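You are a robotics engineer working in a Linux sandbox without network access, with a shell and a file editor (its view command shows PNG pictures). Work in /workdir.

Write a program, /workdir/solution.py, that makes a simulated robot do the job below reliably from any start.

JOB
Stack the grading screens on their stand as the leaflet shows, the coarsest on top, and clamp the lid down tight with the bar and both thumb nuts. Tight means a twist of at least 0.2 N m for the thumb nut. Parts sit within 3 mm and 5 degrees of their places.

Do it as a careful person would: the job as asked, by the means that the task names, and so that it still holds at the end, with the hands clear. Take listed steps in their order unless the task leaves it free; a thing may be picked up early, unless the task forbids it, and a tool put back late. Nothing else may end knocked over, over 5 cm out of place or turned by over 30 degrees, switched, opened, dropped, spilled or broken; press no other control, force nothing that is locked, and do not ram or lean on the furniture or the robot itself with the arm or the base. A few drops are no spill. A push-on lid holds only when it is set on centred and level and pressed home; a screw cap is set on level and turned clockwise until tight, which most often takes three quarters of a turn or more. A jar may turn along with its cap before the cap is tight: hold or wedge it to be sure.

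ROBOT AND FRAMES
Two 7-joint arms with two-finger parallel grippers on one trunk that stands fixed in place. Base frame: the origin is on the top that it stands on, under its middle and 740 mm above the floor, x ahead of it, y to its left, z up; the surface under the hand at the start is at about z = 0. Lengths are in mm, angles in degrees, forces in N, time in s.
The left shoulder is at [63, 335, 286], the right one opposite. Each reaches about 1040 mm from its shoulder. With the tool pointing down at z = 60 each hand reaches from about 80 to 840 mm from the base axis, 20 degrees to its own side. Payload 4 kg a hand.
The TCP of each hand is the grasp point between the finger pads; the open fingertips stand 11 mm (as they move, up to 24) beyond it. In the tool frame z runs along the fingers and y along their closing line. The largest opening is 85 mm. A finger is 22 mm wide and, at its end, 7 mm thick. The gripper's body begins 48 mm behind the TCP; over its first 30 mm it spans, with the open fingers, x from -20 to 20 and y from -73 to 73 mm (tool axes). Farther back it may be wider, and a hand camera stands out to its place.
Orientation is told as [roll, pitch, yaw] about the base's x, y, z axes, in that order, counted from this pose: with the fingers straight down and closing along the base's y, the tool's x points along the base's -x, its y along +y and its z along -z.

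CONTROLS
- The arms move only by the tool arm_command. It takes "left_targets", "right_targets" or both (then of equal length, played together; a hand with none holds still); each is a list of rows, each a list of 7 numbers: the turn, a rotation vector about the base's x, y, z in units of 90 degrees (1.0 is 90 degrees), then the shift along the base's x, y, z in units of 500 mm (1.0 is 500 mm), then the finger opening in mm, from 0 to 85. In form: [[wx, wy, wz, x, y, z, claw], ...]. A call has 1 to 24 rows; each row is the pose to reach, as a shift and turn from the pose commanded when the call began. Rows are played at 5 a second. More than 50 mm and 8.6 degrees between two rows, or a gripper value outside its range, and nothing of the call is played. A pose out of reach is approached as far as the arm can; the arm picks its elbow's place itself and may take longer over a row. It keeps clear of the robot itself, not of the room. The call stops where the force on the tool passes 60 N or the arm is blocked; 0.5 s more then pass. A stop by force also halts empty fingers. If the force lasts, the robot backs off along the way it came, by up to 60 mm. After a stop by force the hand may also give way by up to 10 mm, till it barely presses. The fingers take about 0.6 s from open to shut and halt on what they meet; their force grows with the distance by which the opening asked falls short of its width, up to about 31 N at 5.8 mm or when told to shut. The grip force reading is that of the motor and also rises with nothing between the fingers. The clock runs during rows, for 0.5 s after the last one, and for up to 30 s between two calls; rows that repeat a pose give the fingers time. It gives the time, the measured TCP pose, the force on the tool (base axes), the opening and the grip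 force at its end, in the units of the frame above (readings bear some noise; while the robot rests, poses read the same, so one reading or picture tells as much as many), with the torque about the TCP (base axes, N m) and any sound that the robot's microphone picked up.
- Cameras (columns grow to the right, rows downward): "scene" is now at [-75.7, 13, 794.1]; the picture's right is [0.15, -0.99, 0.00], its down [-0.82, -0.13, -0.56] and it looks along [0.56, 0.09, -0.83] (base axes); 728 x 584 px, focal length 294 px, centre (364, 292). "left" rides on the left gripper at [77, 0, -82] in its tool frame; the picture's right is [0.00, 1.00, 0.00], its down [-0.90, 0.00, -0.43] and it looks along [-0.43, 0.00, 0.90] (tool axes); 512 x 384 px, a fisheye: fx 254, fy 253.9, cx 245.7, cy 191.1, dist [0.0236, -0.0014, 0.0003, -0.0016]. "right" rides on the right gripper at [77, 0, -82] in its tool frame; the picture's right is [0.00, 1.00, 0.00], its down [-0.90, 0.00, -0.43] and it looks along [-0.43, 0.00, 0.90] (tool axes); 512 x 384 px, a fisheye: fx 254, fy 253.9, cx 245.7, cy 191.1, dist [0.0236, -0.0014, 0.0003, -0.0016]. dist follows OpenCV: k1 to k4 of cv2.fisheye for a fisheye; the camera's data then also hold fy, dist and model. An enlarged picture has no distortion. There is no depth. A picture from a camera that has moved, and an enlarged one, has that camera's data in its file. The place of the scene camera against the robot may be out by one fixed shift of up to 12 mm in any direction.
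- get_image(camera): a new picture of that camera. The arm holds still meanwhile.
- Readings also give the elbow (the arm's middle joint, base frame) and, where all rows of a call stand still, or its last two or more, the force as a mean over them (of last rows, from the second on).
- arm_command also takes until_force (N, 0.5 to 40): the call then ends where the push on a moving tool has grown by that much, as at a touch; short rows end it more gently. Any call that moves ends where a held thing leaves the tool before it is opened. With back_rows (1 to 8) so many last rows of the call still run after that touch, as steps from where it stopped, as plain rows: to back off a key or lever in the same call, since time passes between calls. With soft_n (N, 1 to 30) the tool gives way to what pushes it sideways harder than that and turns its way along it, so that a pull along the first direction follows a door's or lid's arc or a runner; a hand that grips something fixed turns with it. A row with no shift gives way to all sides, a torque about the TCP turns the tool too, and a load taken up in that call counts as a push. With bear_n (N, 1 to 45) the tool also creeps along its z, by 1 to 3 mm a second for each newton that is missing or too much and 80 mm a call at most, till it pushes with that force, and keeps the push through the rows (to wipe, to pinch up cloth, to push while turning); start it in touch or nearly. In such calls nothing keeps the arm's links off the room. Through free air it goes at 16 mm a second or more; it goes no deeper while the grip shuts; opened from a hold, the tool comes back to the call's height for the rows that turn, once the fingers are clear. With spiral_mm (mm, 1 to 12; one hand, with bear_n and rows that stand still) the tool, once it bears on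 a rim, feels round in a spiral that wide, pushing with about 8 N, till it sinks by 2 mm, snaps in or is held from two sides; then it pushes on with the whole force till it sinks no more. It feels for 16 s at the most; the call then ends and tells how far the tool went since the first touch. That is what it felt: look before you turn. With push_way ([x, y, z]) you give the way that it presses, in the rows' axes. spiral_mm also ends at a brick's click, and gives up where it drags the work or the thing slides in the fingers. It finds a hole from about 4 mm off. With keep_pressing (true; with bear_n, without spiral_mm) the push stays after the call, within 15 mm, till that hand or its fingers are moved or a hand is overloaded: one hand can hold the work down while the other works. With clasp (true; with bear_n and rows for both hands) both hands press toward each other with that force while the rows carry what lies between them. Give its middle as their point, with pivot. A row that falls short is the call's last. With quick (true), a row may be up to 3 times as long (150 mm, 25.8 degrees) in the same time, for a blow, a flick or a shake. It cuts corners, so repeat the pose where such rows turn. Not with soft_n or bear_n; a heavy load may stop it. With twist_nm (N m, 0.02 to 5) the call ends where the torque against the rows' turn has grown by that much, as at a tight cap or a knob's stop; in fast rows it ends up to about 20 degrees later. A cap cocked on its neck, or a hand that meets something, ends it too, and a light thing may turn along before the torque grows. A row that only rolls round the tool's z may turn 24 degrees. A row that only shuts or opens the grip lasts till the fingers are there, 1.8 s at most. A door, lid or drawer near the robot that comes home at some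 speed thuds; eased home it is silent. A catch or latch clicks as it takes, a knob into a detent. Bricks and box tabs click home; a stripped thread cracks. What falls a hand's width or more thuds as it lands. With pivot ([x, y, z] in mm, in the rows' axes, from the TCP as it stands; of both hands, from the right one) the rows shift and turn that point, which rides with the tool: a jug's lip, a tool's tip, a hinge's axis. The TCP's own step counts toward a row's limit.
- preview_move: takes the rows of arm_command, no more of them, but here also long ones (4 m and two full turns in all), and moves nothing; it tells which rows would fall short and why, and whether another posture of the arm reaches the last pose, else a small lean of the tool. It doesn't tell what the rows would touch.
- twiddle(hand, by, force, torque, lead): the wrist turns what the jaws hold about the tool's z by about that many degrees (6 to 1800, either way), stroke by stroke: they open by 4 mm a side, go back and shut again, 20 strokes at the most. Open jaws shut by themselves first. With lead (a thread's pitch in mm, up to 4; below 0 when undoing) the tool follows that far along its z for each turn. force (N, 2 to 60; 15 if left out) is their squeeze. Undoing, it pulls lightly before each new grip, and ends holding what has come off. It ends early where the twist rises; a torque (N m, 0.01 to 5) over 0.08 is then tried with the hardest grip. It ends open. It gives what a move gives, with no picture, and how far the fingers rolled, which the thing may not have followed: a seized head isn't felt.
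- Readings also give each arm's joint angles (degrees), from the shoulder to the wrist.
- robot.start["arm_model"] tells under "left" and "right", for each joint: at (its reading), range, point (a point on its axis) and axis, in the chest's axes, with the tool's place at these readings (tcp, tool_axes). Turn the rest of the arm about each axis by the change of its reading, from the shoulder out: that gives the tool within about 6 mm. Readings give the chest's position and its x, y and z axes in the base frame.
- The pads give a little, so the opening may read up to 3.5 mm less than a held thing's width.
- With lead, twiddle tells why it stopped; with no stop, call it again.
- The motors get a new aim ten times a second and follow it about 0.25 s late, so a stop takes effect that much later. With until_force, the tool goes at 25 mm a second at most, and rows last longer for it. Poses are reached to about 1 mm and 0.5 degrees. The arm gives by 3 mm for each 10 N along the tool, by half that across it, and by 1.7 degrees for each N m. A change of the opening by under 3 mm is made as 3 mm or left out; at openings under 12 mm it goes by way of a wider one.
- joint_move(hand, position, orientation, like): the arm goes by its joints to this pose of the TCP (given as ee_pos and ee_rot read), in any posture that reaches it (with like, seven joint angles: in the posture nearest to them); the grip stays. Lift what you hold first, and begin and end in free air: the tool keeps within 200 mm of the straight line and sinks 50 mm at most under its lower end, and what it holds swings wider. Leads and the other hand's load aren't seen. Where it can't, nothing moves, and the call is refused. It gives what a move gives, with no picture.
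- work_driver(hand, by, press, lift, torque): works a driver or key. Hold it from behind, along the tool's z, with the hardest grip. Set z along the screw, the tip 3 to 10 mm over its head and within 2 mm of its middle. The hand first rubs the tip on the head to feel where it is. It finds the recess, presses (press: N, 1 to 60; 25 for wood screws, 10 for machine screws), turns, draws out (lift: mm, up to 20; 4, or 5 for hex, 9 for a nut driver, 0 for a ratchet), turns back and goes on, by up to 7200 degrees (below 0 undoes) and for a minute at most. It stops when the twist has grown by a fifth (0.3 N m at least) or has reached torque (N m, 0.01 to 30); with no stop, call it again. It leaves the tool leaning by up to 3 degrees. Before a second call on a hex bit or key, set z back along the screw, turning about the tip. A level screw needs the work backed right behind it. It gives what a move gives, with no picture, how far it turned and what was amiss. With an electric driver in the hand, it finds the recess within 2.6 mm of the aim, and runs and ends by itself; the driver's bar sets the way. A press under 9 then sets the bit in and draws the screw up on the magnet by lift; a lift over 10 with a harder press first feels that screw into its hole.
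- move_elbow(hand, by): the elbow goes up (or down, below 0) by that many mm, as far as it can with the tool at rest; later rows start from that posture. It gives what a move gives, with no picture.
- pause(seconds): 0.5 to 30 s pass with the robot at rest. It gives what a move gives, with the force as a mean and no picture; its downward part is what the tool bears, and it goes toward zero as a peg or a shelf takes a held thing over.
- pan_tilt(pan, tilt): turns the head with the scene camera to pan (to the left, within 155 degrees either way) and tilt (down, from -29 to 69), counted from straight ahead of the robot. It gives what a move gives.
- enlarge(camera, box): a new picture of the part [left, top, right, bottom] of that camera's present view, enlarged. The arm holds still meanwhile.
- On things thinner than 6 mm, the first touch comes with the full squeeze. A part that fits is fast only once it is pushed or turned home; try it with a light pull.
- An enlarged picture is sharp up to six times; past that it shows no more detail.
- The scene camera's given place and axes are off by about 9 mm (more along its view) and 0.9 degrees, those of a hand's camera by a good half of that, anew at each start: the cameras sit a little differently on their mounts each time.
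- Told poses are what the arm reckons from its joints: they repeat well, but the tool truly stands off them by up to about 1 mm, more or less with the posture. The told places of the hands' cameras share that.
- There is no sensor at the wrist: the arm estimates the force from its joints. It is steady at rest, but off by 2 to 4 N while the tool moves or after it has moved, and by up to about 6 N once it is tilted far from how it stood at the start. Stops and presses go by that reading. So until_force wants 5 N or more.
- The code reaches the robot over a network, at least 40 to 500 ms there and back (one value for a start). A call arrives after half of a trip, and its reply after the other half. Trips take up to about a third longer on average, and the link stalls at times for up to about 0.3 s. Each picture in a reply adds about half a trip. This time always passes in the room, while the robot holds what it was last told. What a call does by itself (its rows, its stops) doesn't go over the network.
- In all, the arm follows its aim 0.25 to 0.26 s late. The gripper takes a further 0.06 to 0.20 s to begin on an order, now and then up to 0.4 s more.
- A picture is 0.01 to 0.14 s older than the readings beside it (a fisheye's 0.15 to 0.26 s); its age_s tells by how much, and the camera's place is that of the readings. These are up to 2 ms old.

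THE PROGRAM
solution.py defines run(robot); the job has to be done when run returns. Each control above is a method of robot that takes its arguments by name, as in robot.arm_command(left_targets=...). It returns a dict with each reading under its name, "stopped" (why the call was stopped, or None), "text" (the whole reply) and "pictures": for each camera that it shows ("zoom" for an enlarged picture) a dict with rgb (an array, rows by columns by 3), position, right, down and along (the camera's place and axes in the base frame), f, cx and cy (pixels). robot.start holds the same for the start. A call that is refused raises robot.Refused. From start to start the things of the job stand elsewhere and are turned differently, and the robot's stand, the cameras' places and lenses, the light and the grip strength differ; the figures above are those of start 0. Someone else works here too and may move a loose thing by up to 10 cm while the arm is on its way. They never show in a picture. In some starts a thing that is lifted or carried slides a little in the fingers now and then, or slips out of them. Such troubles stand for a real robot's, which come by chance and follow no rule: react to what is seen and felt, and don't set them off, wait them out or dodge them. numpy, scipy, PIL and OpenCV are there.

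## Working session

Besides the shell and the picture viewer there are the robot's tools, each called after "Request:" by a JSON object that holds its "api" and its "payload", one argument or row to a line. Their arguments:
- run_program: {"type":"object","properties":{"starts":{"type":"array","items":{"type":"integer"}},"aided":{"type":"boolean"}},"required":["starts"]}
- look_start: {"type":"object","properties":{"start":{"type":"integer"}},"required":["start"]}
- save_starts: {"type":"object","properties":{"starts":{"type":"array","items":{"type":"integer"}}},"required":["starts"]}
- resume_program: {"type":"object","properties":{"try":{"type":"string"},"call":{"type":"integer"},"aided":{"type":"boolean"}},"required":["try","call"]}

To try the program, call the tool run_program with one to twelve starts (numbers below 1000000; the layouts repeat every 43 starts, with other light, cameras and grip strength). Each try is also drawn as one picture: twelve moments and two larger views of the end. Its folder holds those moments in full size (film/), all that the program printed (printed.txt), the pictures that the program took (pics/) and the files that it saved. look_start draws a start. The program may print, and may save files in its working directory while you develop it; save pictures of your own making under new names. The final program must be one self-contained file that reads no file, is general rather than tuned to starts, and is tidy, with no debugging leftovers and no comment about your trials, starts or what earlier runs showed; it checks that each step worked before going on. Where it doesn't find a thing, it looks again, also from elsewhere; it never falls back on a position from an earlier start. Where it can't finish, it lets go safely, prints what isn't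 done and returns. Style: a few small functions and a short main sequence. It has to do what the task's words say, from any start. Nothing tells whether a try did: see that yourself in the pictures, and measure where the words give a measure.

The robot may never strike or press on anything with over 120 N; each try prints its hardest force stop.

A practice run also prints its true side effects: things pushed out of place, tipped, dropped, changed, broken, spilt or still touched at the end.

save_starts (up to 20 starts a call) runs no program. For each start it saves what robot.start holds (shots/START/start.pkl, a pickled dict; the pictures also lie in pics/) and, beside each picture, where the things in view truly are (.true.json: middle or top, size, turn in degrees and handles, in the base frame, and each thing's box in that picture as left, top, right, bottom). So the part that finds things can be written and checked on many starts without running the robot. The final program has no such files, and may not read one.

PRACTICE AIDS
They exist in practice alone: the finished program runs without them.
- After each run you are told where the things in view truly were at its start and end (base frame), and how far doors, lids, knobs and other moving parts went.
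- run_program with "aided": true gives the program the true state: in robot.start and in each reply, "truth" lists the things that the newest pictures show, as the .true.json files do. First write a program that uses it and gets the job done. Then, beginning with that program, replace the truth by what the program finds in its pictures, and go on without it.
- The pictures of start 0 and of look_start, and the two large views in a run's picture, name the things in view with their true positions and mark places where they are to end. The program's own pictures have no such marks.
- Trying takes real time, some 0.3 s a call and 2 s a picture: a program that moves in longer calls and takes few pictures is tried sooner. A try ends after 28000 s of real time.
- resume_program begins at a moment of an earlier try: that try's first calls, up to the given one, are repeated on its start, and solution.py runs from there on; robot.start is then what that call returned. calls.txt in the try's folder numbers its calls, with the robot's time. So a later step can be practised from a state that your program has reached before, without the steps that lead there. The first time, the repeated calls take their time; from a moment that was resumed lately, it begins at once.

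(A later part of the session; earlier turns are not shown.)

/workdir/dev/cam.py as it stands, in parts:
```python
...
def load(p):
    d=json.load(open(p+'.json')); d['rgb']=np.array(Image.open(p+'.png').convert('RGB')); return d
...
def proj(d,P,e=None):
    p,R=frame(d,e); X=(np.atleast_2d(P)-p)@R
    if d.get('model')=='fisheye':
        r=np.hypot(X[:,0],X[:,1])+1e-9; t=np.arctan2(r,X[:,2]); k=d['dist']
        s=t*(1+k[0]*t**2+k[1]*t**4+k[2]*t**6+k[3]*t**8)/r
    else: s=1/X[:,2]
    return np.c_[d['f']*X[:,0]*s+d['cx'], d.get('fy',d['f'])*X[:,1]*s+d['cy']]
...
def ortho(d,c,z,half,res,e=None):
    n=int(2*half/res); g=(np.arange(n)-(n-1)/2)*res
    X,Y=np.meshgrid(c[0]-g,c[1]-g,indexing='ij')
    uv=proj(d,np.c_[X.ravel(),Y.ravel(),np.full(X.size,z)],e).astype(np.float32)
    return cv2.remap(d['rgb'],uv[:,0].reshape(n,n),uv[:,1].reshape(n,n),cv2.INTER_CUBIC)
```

View /tmp/m1.png

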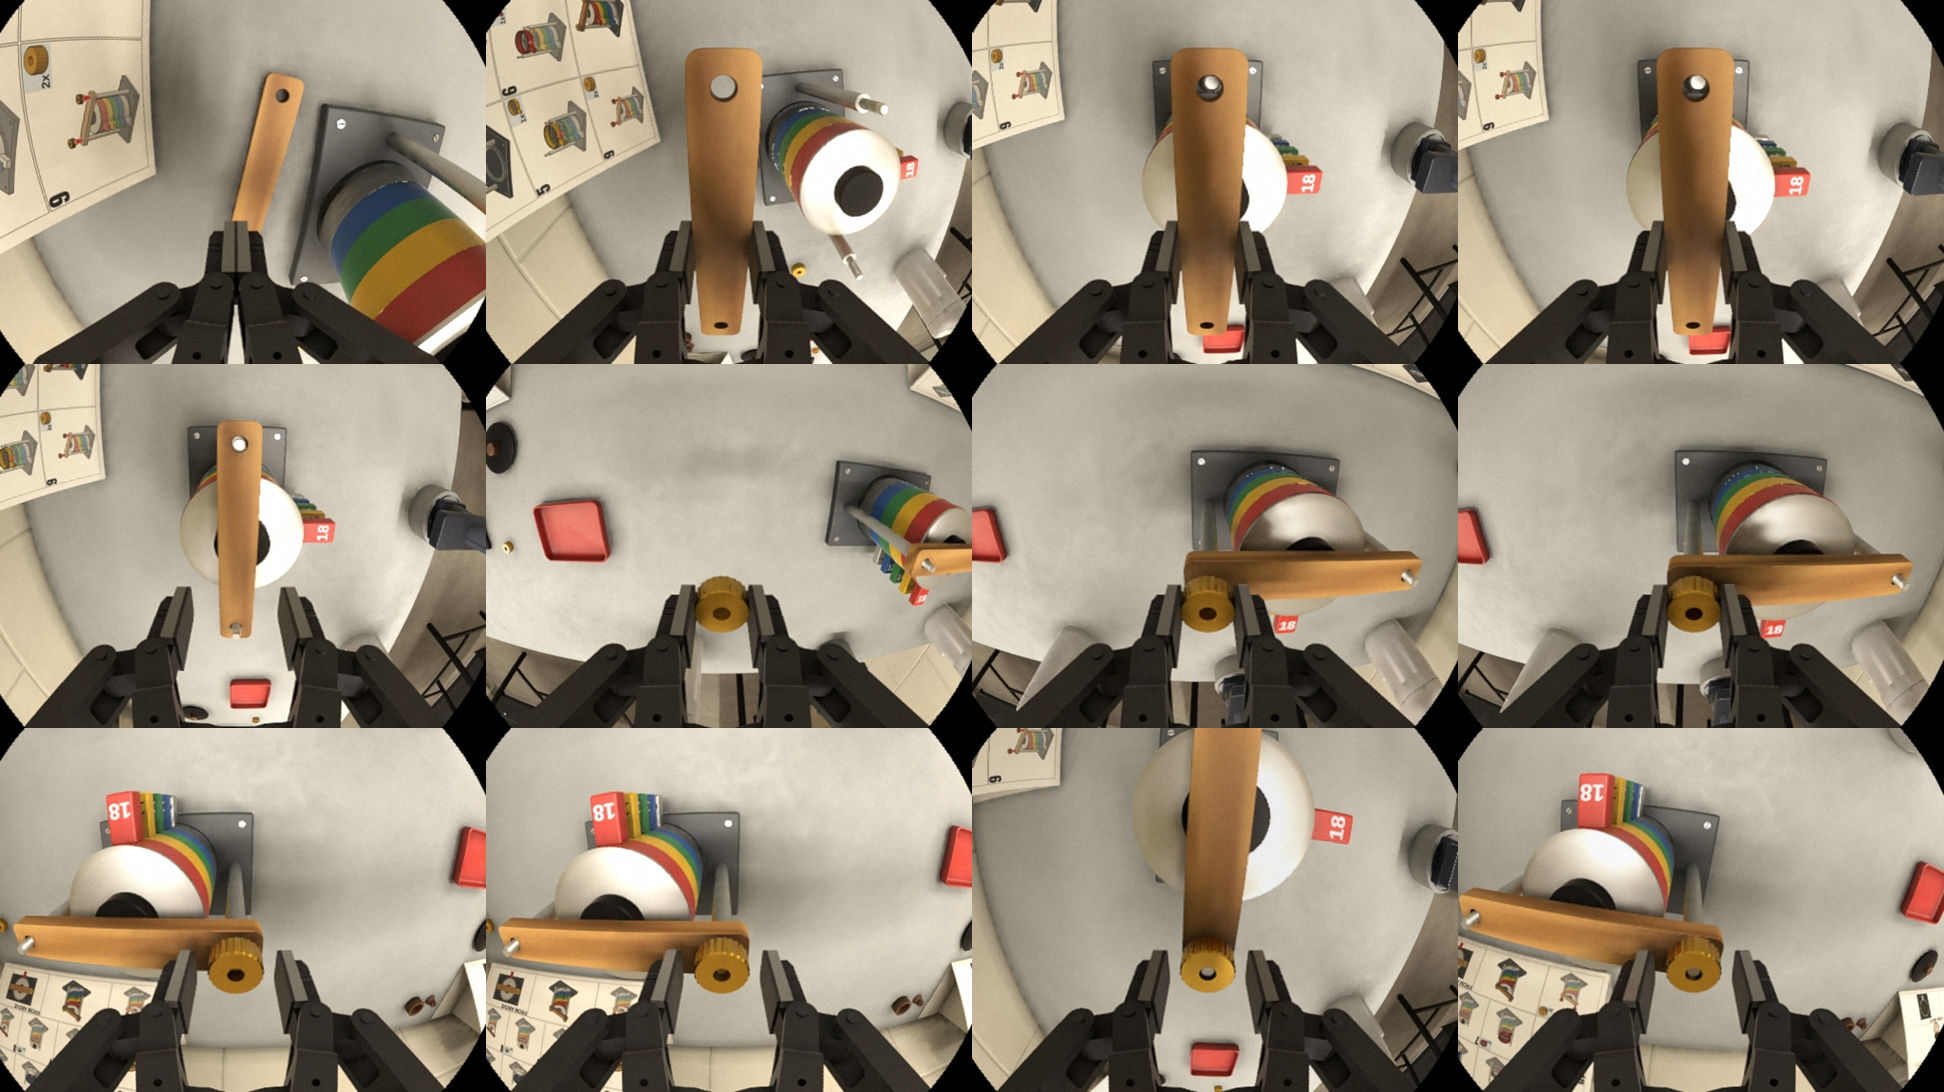

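```bash
cd /workdir; cat > /tmp/a.py <<'E'
import sys; sys.path.insert(0,'dev')
from cam import *
from scipy.optimize import least_squares
from scipy import ndimage as ndi
np.set_printoptions(suppress=True,precision=2,linewidth=200)
D=[load(f'runs/004_start0/pics/{n}_left') for n in ('003','007','010','020','023','027')]+[load('runs/007_start0/pics/'+n) for n in ('109_left','113_left','117_left','121_left')]+[load('runs/009_start0/pics/'+n) for n in ('134_left','140_left','151_left')]
def screws(D,e):
  obs=[]
  for i,d in enumerate(D):
    for sx in(-1,1):
        for sy in(-1,1):
            c=np.array([347+52*sx,-8+82*sy])
            for it in range(3):
                h=8 if it==0 else 7
                o=ortho(d,c,17,h,0.25,e).astype(float).mean(2)
                bg=np.median(o); w=np.clip((o-bg)/(np.percentile(o,93)-bg+1e-6),0.3,0.7)-0.3
                if w.sum()==0: break
                r,cc=ndi.center_of_mass(w); n=o.shape[0]
                c=c-(np.array([r,cc])-(n-1)/2)*0.25
            area=(w>0.2).sum()/16
            if 30<area<60 and np.percentile(o,93)-bg>25 and np.hypot(*(c-[347+52*sx,-8+82*sy]))<2.5: obs.append((i,sx,sy,proj(d,[*c,17],e)[0]))
  return obs
obs=screws(D,np.array([0.15,0.37,1.83,0.49,-0.25,-0.24])); print([o[:3] for o in obs])
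def res(x):
    r=[]
    for i,sx,sy,uv in obs:
        a=np.radians(x[2]); P=np.array([x[0]+x[3]*sx*np.cos(a)-x[4]*sy*np.sin(a),x[1]+x[3]*sx*np.sin(a)+x[4]*sy*np.cos(a),x[5]])
        r+=list(proj(D[i],P,x[6:])[0]-uv)
    return np.r_[r,x[6:9]/30,x[9:]/3,(x[5]-17.2)*3]
s=least_squares(res,[348,-6,0,53,84,13,0,0,0,0,0,0],loss='soft_l1',f_scale=0.3)
print(s.x.round(2)); print(s.fun.round(1)); print(np.sqrt(np.diag(np.linalg.inv(s.jac.T@s.jac))).round(2)*0.3)
e=s.x[6:]
def grid(im,res,step=10):
    im=im.copy(); n=im.shape[0]; c=(n-1)/2
    for k in range(-20,21):
        p=int(round(c+k*step/res))
        if 0<=p<n: im[p,::6]=(0,255,255); im[::6,p]=(0,255,255)
    return im
dv=np.array([np.cos(np.radians(-78)),np.sin(np.radians(-78))]); c=np.array([484,148])-17.5*dv
ims=[ortho(load('runs/004_start0/pics/032_left'),c,32,90,0.3,e),ortho(load('runs/004_start0/pics/034_left'),c,32,90,0.3,e),ortho(load('runs/004_start0/pics/034_left'),c,20,90,0.3,e),
 ortho(load('runs/007_start0/pics/088_left'),(244,337),24,90,0.3,e),ortho(load('runs/007_start0/pics/117_left'),(479,-45),14,90,0.3,e),ortho(load('runs/009_start0/pics/143_left'),(354,248),14,30,0.1,e)]
ims=[grid(i,0.3 if k<5 else 0.1) for k,i in enumerate(ims)]
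Image.fromarray(np.vstack([np.hstack(ims[:3]),np.hstack(ims[3:])])).save('/tmp/m1.png')
E
python3 /tmp/a.py
```

```text
[(0, -1, -1), (0, -1, 1), (0, 1, -1), (0, 1, 1), (1, -1, -1), (1, -1, 1), (1, 1, -1), (1, 1, 1), (2, -1, -1), (2, -1, 1), (2, 1, -1), (2, 1, 1), (3, -1, -1), (3, -1, 1), (3, 1, -1), (3, 1, 1), (4, -1, -1), (4, -1, 1), (4, 1, -1), (4, 1, 1), (5, -1, -1), (5, -1, 1), (5, 1, -1), (5, 1, 1), (7, 1, -1), (7, 1, 1), (8, 1, -1), (8, 1, 1), (10, -1, -1), (10, 1, -1), (11, -1, -1), (11, 1, -1), (12, 1, -1), (12, 1, 1)]
[346.61  -8.41  -0.12  52.    82.    17.2   -0.78  -3.37   2.76  -0.    -0.18  -0.03]
[-0.1  0.1  0.   0.1 -0.1  0.  -0.1  0.2  0.3  0.3 -0.1 -0.   0.   0.1  0.   0.1 -0.1 -0.1 -0.1 -0.  -0.1 -0.1  0.  -0.  -0.2 -0.1  0.4 -0.1 -0.  -0.1  0.1 -0.   0.4  0.   0.1 -0.1  0.2 -0.   0.1
  0.1 -0.1 -0.2  0.  -0.1 -0.  -0.1 -0.1  0.1 -0.2 -0.2  0.  -0.1 -0.1  0.   0.1  0.1 -0.1  0.1  0.1  0.2 -0.2 -0.3 -0.2 -0.2  0.1  0.2  0.2  0.2 -0.  -0.1  0.1 -0.  -0.1 -0.  -0. ]
[0.09 0.09 0.09 0.1  0.15 0.1  0.78 0.76 0.51 0.13 0.13 0.08]
```

View /tmp/m1.png

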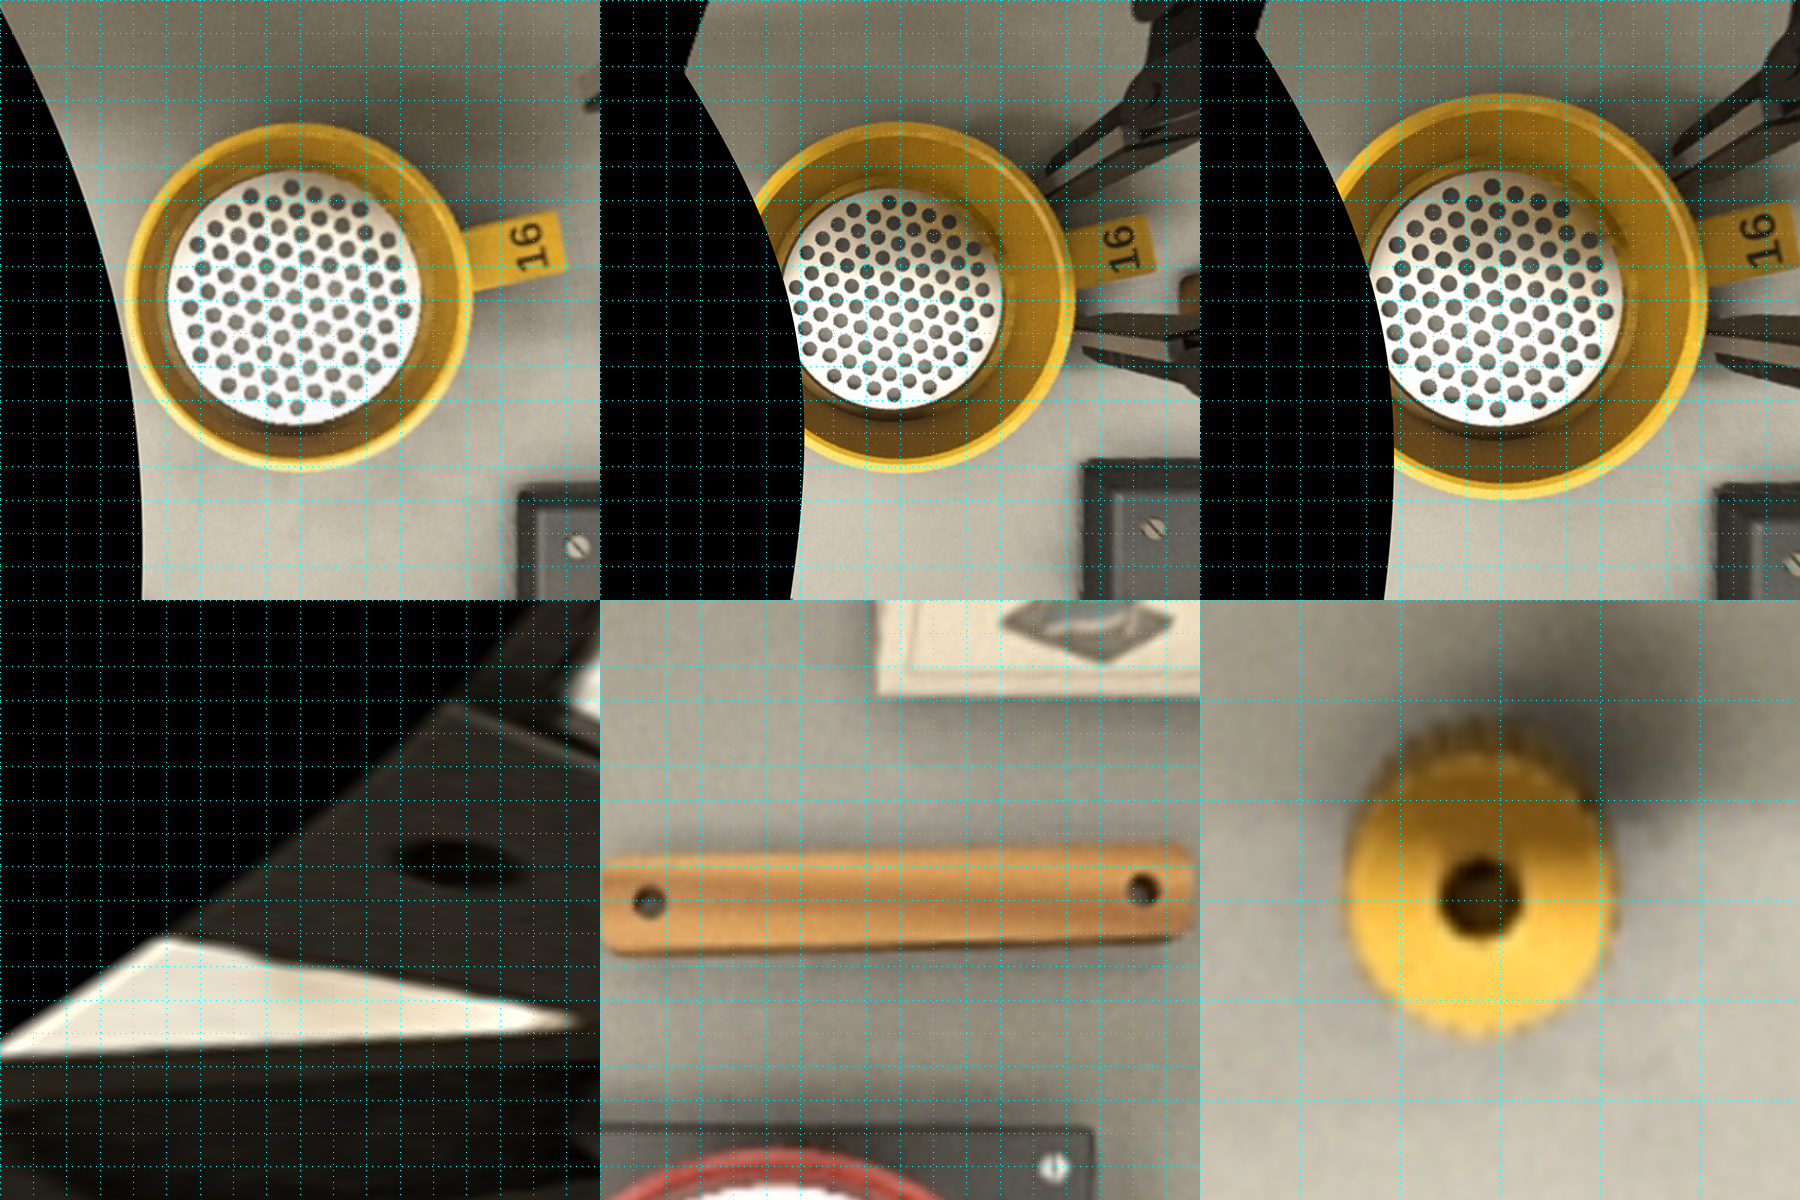

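```bash
cd /workdir; cat > /tmp/a.py <<'E'
import sys,pickle; sys.path.insert(0,'dev')
from cam import *
np.set_printoptions(suppress=True,precision=2,linewidth=200)
out={}
for s in range(20):
    P=pickle.load(open(f'shots/{s}/start.pkl','rb'))['pictures']
    for c,d in P.items():
        o=ortho(d,(400,-120),0,250,5).reshape(-1,3); o=o[o.sum(1)>100]
        w=np.median(o,0)
        if c=='scene': print(s,w,d['rgb'].shape, P['left']['f'],P['left']['cx'],P['left']['cy'], P['left']['rgb'].shape)
        hsv=cv2.cvtColor((d['rgb']/w*0.5).astype(np.float32),cv2.COLOR_RGB2HSV)
        for t in json.load(open(f'shots/{s}/pics/000_{c}.true.json'))['things']:
            l,tp,r,b=[max(0,int(v)) for v in t['box']]
            h=hsv[tp:b,l:r].reshape(-1,3)
            h=h[h[:,1]>0.35]
            if len(h)>8:
                hh=(h[:,0]+60)%360-60
                out.setdefault(t['name'],[]).append([*np.percentile(hh,[15,50,85]),*np.percentile(h[:,1],[50,90]),*np.percentile(h[:,2],[15,85])])
for k,v in out.items():
    v=np.array(v); print(k,len(v)); print(np.percentile(v,[3,50,97],axis=0))
E
python3 /tmp/a.py
```

```text
0 [144. 137. 120.] (584, 728, 3) 254.0 245.7 191.1 (384, 512, 3)
1 [111. 107.  96.] (584, 728, 3) 254.0 245.7 191.1 (384, 512, 3)
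2 [133. 126. 116.] (584, 728, 3) 254.0 245.7 191.1 (384, 512, 3)
3 [126. 118. 104.] (584, 728, 3) 254.0 245.7 191.1 (384, 512, 3)
4 [96. 93. 85.] (584, 728, 3) 254.0 245.7 191.1 (384, 512, 3)
5 [117. 108.  94.] (584, 728, 3) 254.0 245.7 191.1 (384, 512, 3)
6 [135. 125. 113.] (584, 728, 3) 254.0 245.7 191.1 (384, 512, 3)
7 [159. 155. 142.] (584, 728, 3) 254.0 245.7 191.1 (384, 512, 3)
8 [108. 103.  90.] (584, 728, 3) 254.0 245.7 191.1 (384, 512, 3)
9 [141. 131. 112.] (584, 728, 3) 254.0 245.7 191.1 (384, 512, 3)
10 [109. 102.  87.] (584, 728, 3) 254.0 245.7 191.1 (384, 512, 3)
11 [110. 104.  96.] (584, 728, 3) 254.0 245.7 191.1 (384, 512, 3)
12 [127. 120. 113.] (584, 728, 3) 254.0 245.7 191.1 (384, 512, 3)Traceback (most recent call last):
  File "/tmp/a.py", line 13, in <module>
    l,tp,r,b=[max(0,int(v)) for v in t['box']]
                                     ~^^^^^^^
KeyError: 'box'
```

```bash
cd /workdir; ls; ls dev runs shots shots/0 shots/0/pics; cat dev/cam.py; cat dev/base.py
```

```text
dev
mont.py
pics
runs
shots
solution.py
start0
dev:
base.py
cam.py
e1.py
e2.py
e3.py
e4.py
e5.py
e6.py
e7.py
model.py

runs:
002_start0
003_start0
004_start0
005_start0
006_start0
007_start0
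008_start0
009_start0
010_start0

shots:
0
1
10
11
12
13
14
15
16
17
18
19
2
3
4
5
6
7
8
9

shots/0:
pics
start.pkl

shots/0/pics:
000_left.json
000_left.png
000_left.true.json
000_right.json
000_right.png
000_right.true.json
000_scene.json
000_scene.png
000_scene.true.json
import json, numpy as np, cv2
from PIL import Image
from scipy.spatial.transform import Rotation as Rot
def load(p):
    d=json.load(open(p+'.json')); d['rgb']=np.array(Image.open(p+'.png').convert('RGB')); return d
def frame(d,e=None):
    R=np.array([d['right'],d['down'],d['along']],float).T
    u,_,vt=np.linalg.svd(R); R=u@vt
    p=np.array(d['position'],float)
    if e is not None:
        p=p+R@e[:3]; R=R@Rot.from_rotvec(np.radians(e[3:6])).as_matrix()
    return p,R
def proj(d,P,e=None):
    p,R=frame(d,e); X=(np.atleast_2d(P)-p)@R
    if d.get('model')=='fisheye':
        r=np.hypot(X[:,0],X[:,1])+1e-9; t=np.arctan2(r,X[:,2]); k=d['dist']
        s=t*(1+k[0]*t**2+k[1]*t**4+k[2]*t**6+k[3]*t**8)/r
    else: s=1/X[:,2]
    return np.c_[d['f']*X[:,0]*s+d['cx'], d.get('fy',d['f'])*X[:,1]*s+d['cy']]
def ray(d,uv,e=None):
    p,R=frame(d,e); uv=np.atleast_2d(uv).astype(float)
    x=(uv[:,0]-d['cx'])/d['f']; y=(uv[:,1]-d['cy'])/d.get('fy',d['f'])
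    if d.get('model')=='fisheye':
        td=np.hypot(x,y)+1e-12; t=td.copy(); k=d['dist']
        for _ in range(8): t=td/(1+k[0]*t**2+k[1]*t**4+k[2]*t**6+k[3]*t**8)
        V=np.c_[x/td*np.sin(t),y/td*np.sin(t),np.cos(t)]
    else: V=np.c_[x,y,np.ones_like(x)]
    return p,V@R.T
def hit(d,uv,z,e=None):
    p,V=ray(d,uv,e); return p+V*((z-p[2])/V[:,2:3])
def ortho(d,c,z,half,res,e=None):
    n=int(2*half/res); g=(np.arange(n)-(n-1)/2)*res
    X,Y=np.meshgrid(c[0]-g,c[1]-g,indexing='ij')
    uv=proj(d,np.c_[X.ravel(),Y.ravel(),np.full(X.size,z)],e).astype(np.float32)
    return cv2.remap(d['rgb'],uv[:,0].reshape(n,n),uv[:,1].reshape(n,n),cv2.INTER_CUBIC)
import numpy as np, cv2, pickle, time
from scipy.spatial.transform import Rotation as Rot
R0=np.diag([-1.,1,-1])
def rmat(rpy): return Rot.from_euler('xyz',rpy,degrees=True).as_matrix()
class Arm:
    def __init__(s,robot,side): s.r=robot; s.side=side; s.last=robot.start; s.claw=min(85,robot.start[side+'_gripper_width'])
    def g(s,k): return np.array(s.last[s.side+'_'+k],float)
    @property
    def pos(s): return s.g('ee_pos')
    @property
    def rot(s): return s.g('ee_rot')
    def cmd(s,rows,**kw):
        s.last=s.r.arm_command(**{s.side+'_targets':[[float(x) for x in r] for r in rows]},**kw); return s.last
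    def go(s,pos,rpy=None,claw=None,step=45,turn=None,hold=0,**kw):
        if claw is not None: s.claw=claw
        d=np.array(pos,float)-s.pos
        w=np.zeros(3) if rpy is None else Rot.from_matrix(rmat(rpy)@rmat(s.rot).T).as_rotvec(degrees=True)
        if turn is not None: w=np.array([0,0,turn])
        n=int(max(1,np.ceil(np.linalg.norm(d)/step),np.ceil(np.linalg.norm(w)/8)))
        k=0
        while k<n:
            m=min(24-hold,n-k)
            rows=[[*(w*(i+1)/n/90),*(d*(i+1)/n/500),s.claw] for i in range(m)]
            rows+=rows[-1:]*hold
            s.cmd(rows,**kw); k+=m
            if s.last['stopped']: print('STOP',s.last['stopped']); break
        return s.last
    def show(s,tag=''):
        print(tag,'t',s.last['time'],s.pos,s.rot,'F',s.g('force'),'T',s.g('torque'),'w',s.g('gripper_width'),s.g('gripper_force'),'q',s.g('joint angles'),s.last['stopped'])
class Kin:
    def __init__(s,start,side):
        m=start['arm_model'][side]; s.m={k:np.array(v,float) for k,v in m.items()}
        s.off=np.array(start['chest position']); s.side=side
    def fk(s,q):
        m=s.m; R=np.eye(3); t=np.zeros(3); pts=[]; ax=[]
        Rs=Rot.from_rotvec(m['axis']*np.radians(np.array(q)-m['at'])[:,None]).as_matrix()
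        for Ri,p,a in zip(Rs,m['point'],m['axis']):
            pts.append(R@p+t+s.off); ax.append(R@a)
            t=t+R@(p-Ri@p); R=R@Ri
        return R@m['tcp']+t+s.off, R@m['tool_axes'].T, np.array(pts), np.array(ax)
    def ik(s,pos,R,q3=0):
        az=np.degrees(np.arctan2(*(pos-s.m['point'][1])[1::-1]))
        sg=s.m['axis'][0][2]
        q=np.array([sg*az,30,q3,90,0,60,0.])
        Rn=s.fk(q)[1]; a7=s.fk(q)[3][6]
        q[6]=np.degrees(Rot.from_matrix(R@Rn.T).as_rotvec()@a7)
        free=[0,1,3,4,5,6]
        for it in range(30):
            p,Rq,pts,ax=s.fk(q)
            e=np.r_[(pos-p)/300,Rot.from_matrix(R@Rq.T).as_rotvec()]
            if np.abs(e).max()<2e-4: break
            J=np.c_[np.cross(ax,p-pts)/300,ax].T[:,free]
            d=np.linalg.solve(J.T@J+1e-4*np.eye(6),J.T@e)
            q[free]+=np.degrees(d*min(1,0.5/np.abs(d).max()))
        q[6]=(q[6]+180)%360-180
        return q,np.abs(e).max()
def jm(a,pos,rpy,q3=0):
    q,e=a.kin.ik(np.array(pos,float),rmat(rpy)@R0,q3)
    t=a.last['time']
    a.last=a.r.joint_move(hand=a.side,position=[float(x) for x in pos],orientation=[float(x) for x in rpy],like=[float(x) for x in q])
    a.show(f'jm want {q.round(0)} {e:.4f} dt {a.last["time"]-t:.1f}')
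np.set_printoptions(suppress=True,precision=2,linewidth=200)
def dirv(a): return np.array([np.cos(np.radians(a)),np.sin(np.radians(a)),0])
def up(p,z): return np.array([p[0],p[1],z])
def tcp(tip,rpy,d=23.5): return np.array(tip)-d*(rmat(rpy)@R0)[:,2]
def snap(a,box=None,names=()):
    r=a.r.get_image(camera=a.side) if box is None else a.r.enlarge(camera=a.side,box=box)
    for t in r.get('truth',[]):
        if any(n in t['name'] for n in names): print('   TRUTH',t['name'],t['centre'],t['yaw'],t['tilt'],t['foot_top_z'])
    return r
```

```bash
cd /workdir; cat dev/model.py | cut -c1-1500; cat dev/e7.py; cat dev/e6.py; cat mont.py
```

```text
MODEL={'arm_model': {'left': {'at': [27.89, 41.92, -18.49, 42.29, 12.34, 97.13, 139.7], 'range': [[-175.0, 175.0], [-126.0, 126.0], [-175.0, 175.0], [2.0, 145.0], [-175.0, 175.0], [-117.0, 117.0], [-175.0, 175.0]], 'point': [[60.0, 330.0, -128.3], [62.5, 334.8, 0.0], [189.7, 274.6, 156.6], [309.8, 204.2, 314.5], [463.3, 65.8, 341.7], [543.4, -2.3, 354.9], [543.3, -2.4, 187.4]], 'axis': [[0.0, 0.0, -1.0], [0.4678, 0.8838, 0.0], [0.5905, -0.3125, 0.7441], [0.6522, 0.7279, -0.2118], [0.7567, -0.6419, 0.1242], [0.6469, 0.7626, 0.0002], [0.0002, 0.0001, -1.0]], 'slides': [False, False, False, False, False, False, False], 'tcp': [543.3, -2.4, 45.4], 'tool_axes': [[-1.0, 0.0001, -0.0002], [0.0001, 1.0, 0.0001], [0.0002, 0.0001, -1.0]]}, 'right': {'at': [-82.92, -22.34, -44.48, 105.74, -15.42, 90.59, -139.51], 'range': [[-175.0, 175.0], [-126.0, 126.0], [-175.0, 175.0], [2.0, 145.0], [-175.0, 175.0], [-117.0, 117.0], [-175.0, 175.0]], 'point': [[60.0, -330.0, -128.3], [54.7, -330.7, 0.0], [38.5, -252.1, 194.6], [32.6, -168.1, 387.5], [195.1, -298.8, 387.9], [275.7, -367.5, 389.0], [275.8, -367.4, 221.5]], 'axis': [[0.0, 0.0, 1.0], [0.9924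, 0.1232, 0.0], [0.0468, -0.3772, -0.925], [0.6283, 0.731, -0.2663], [-0.7602, 0.6496, -0.0101], [0.6497, 0.7602, -0.0005], [0.0006, 0.0002, 1.0]], 'slides': [False, False, False, False, False, False, False], 'tcp': [275.7, -367.4, 79.5], 'tool_axes': [[-1.0, 0.0005, 0.0006], [0.0005, 1.0, -0.0002], [-0.0006, -0.0002, -1.0]]}}, 'chest position': [0.0
def run(robot):
    L=Arm(robot,'left'); R=Arm(robot,'right')
    L.kin=Kin(MODEL,'left'); R.kin=Kin(MODEL,'right')
    S=np.array([347,-8.6,0]); a=L
    n='clamp bar'; o=[0,0,92]
    a.go([505,-43,120],o,claw=0); a.go([505,-43,45],o); a.go([475,-43,45],o,step=5); a.go([475,-43,110],o)
    r=snap(a,names=[n]); t=[t for t in r['truth'] if t['name']==n][0]
    o=[0,0,t['yaw']%180]; g=tcp(up(t['centre'],3),o,23)
    a.go(up(g,110),o,claw=50);  a.go(g,o); a.show('at'); a.go(a.pos,claw=0,hold=3); a.show('grip'); zg=a.pos[2]
    a.go(up(g,250),o); snap(a,names=[n])
    o=[0,0,90]; jm(a,up(S,250),o)
    a.go(up(S,zg+200),o); snap(a,names=[n])
    a.go(up(S,zg+164),o,step=2,until_force=7); a.show(f'down {a.pos[2]-zg:.1f}'); snap(a,names=[n])
    a.go(a.pos,claw=45,hold=2); a.go(up(S,260),o); snap(a,names=[n])
    n='thumb nut'; o=[0,0,180]; g=tcp([354,248,3],o,23)
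    jm(a,up(g,250),o); a.go(up(g,110),o,claw=50);  a.go(g,o); a.show('at');  a.go(a.pos,claw=0,hold=3); a.show('grip'); zg=a.pos[2]
    a.go(up(g,250),o); snap(a,names=[n])
    p=S+[0,74,0]
    jm(a,up(p,250),o); a.go(up(p,zg+202),o); a.go(up(p,zg+200),o); a.show('above'); snap(a,names=[n])
    a.go(up(p,zg+184),o,step=1,until_force=6); a.show(f'down {a.pos[2]-zg:.1f}'); snap(a,names=[n])
    for k in range(4):
        a.last=robot.twiddle(hand='left',by=720,force=15,torque=0.35,lead=1.25); a.show('tw'); print('\n'.join(l for l in a.last['text'].split('\n') if not l.startswith(('left_','right_','chest','head'))));snap(a,names=[n])
def run(robot):
    L=Arm(robot,'left'); R=Arm(robot,'right')
    L.kin=Kin(MODEL,'left'); R.kin=Kin(MODEL,'right')
    S=np.array([347,-8.6,0])
    a=L; n='screen lid'; o=[0,16,30]; g=tcp([244,337,16],o,21)
    jm(a,up(g,240),o)
    for k in range(3):
        a.go(up(g,110),o,claw=65); r=snap(a); c=[t for t in r['truth'] if t['name']==n][0]['centre']; g=tcp(up(c,16),o,21)
        a.go(up(g,110),o); a.go(g,o); a.show('at'); a.go(a.pos,claw=0,hold=3); a.show('grip'); zg=a.pos[2]
        for z in (50,70,100,140,250):
            a.go(up(g,z),o); a.show('lift'); print(a.last.get('sound'), [l for l in a.last['text'].split('\n') if 'thud' in l])
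            if a.last['stopped']: break
        if not a.last['stopped']: break
    snap(a,names=[n])
    o=[0,16,180]; p=tcp(up(S,16),o,21); z=zg+146
    jm(a,up(p,250),o); a.go(up(p,z+12),o); snap(a,names=[n])
    a.go(up(p,z-6),o,step=2,until_force=7); a.show(f'down {a.pos[2]-zg:.1f}')
    a.go(a.pos,claw=60,hold=2); a.go(up(p,260),o); snap(a,names=[n])
    n='clamp bar'; o=[0,0,92]; g=tcp([479,-45,3],o,23)
    jm(a,up(g,250),o); a.go(up(g,110),o,claw=50);  a.go(g,o); a.show('at'); a.go(a.pos,claw=0,hold=3); a.show('grip'); zg=a.pos[2]
    a.go(up(g,250),o); snap(a,names=[n])
    o=[0,0,90]; jm(a,up(S,250),o)
    a.go(up(S,zg+200),o); snap(a,names=[n])
    a.go(up(S,zg+164),o,step=2,until_force=7); a.show(f'down {a.pos[2]-zg:.1f}'); snap(a,names=[n])
    a.go(a.pos,claw=45,hold=2); a.go(up(S,260),o); snap(a,names=[n])
    n='nut'; o=[0,0,180]; g=tcp([354,248,3],o,23)
    jm(a,up(g,250),o); a.go(up(g,110),o,claw=50); snap(a); a.go(g,o); a.show('at'); snap(a); a.go(a.pos,claw=0,hold=3); a.show('grip'); zg=a.pos[2]
    a.go(up(g,250),o); snap(a,names=[n])
    p=S+[0,74,0]
    jm(a,up(p,250),o); snap(a); a.go(up(p,zg+202),o); a.go(up(p,zg+200),o); a.show('above'); snap(a,names=[n])
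import sys
from PIL import Image
def mont(files,out,cols=2,scale=1.0,crop=None):
    ims=[Image.open(f).convert('RGB') for f in files]
    if crop: ims=[i.crop(crop) for i in ims]
    ims=[i.resize((int(i.width*scale),int(i.height*scale)),Image.LANCZOS) for i in ims]
    w=max(i.width for i in ims);h=max(i.height for i in ims)
    rows=(len(ims)+cols-1)//cols
    M=Image.new('RGB',(w*cols,h*rows))
    for k,i in enumerate(ims): M.paste(i,((k%cols)*w,(k//cols)*h))
    M.save(out)
if __name__=='__main__':
    mont(sys.argv[4:],sys.argv[1],int(sys.argv[2]),float(sys.argv[3]))
```

View /workdir/start0/pics/000_scene.png

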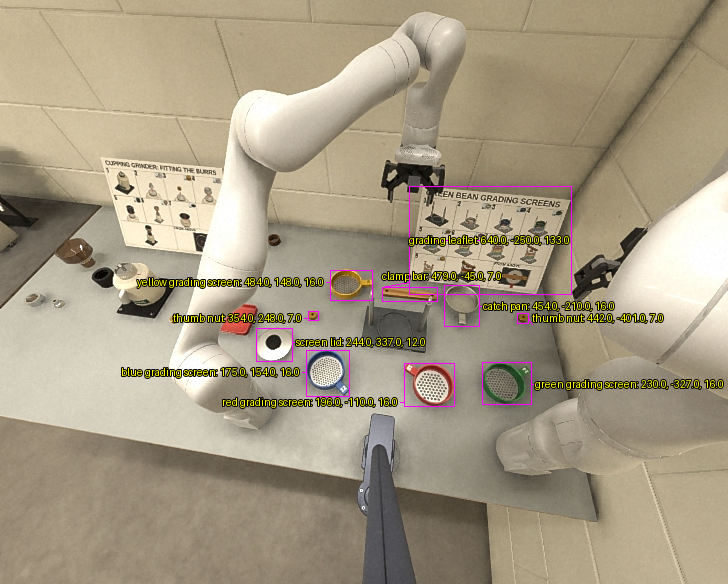

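```bash
cd /workdir; python mont.py /tmp/m.png 4 0.66 shots/{0,1,2,3,4,5,6,7,8,9,10,11}/pics/000_scene.png; python mont.py /tmp/m2.png 4 0.66 shots/{12,13,14,15,16,17,18,19}/pics/000_scene.png; cat shots/0/pics/000_scene.true.json | python -c "
import json,sys
for t in json.load(sys.stdin): print(t)"; ls runs/*/pics | head -150
```

```text
time_s
things
runs/002_start0/pics:
000_left.json
000_left.png
000_right.json
000_right.png
000_scene.json
000_scene.png
001_zoom.json
001_zoom.png
002_zoom.json
002_zoom.png
003_zoom.json
003_zoom.png
004_zoom.json
004_zoom.png
005_zoom.json
005_zoom.png
006_zoom.json
006_zoom.png
007_zoom.json
007_zoom.png

runs/003_start0/pics:
000_left.json
000_left.png
000_right.json
000_right.png
000_scene.json
000_scene.png
003_left.json
003_left.png
008_left.json
008_left.png
009_zoom.json
009_zoom.png
014_left.json
014_left.png
018_left.json
018_left.png
023_right.json
023_right.png
024_zoom.json
024_zoom.png
025_zoom.json
025_zoom.png
026_zoom.json
026_zoom.png
027_zoom.json
027_zoom.png

runs/004_start0/pics:
000_left.json
000_left.png
000_right.json
000_right.png
000_scene.json
000_scene.png
003_left.json
003_left.png
007_left.json
007_left.png
010_left.json
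010_left.png
014_left.json
014_left.png
020_left.json
020_left.png
023_left.json
023_left.png
027_left.json
027_left.png
032_left.json
032_left.png
034_left.json
034_left.png
037_left.json
037_left.png
039_left.json
039_left.png
043_left.json
043_left.png
048_right.json
048_right.png
049_zoom.json
049_zoom.png
052_left.json
052_left.png
053_right.json
053_right.png
054_zoom.json
054_zoom.png

runs/005_start0/pics:
000_left.json
000_left.png
000_right.json
000_right.png
000_scene.json
000_scene.png
006_zoom.json
006_zoom.png
009_zoom.json
009_zoom.png
011_zoom.json
011_zoom.png

runs/006_start0/pics:
000_left.json
000_left.png
000_right.json
000_right.png
000_scene.json
000_scene.png
007_right.json
007_right.png
014_right.json
014_right.png
019_right.json
019_right.png
021_right.json
021_right.png
025_right.json
025_right.png
032_left.json
032_left.png
039_left.json
039_left.png
044_left.json
044_left.png
046_left.json
046_left.png
050_left.json
050_left.png
057_right.json
057_right.png
063_right.json
063_right.png
069_right.json
069_right.png
071_right.json
071_right.png
075_right.json
075_right.png
082_left.json
082_left.png
088_left.json
088_left.png
093_left.json
093_left.png
095_left.json
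```

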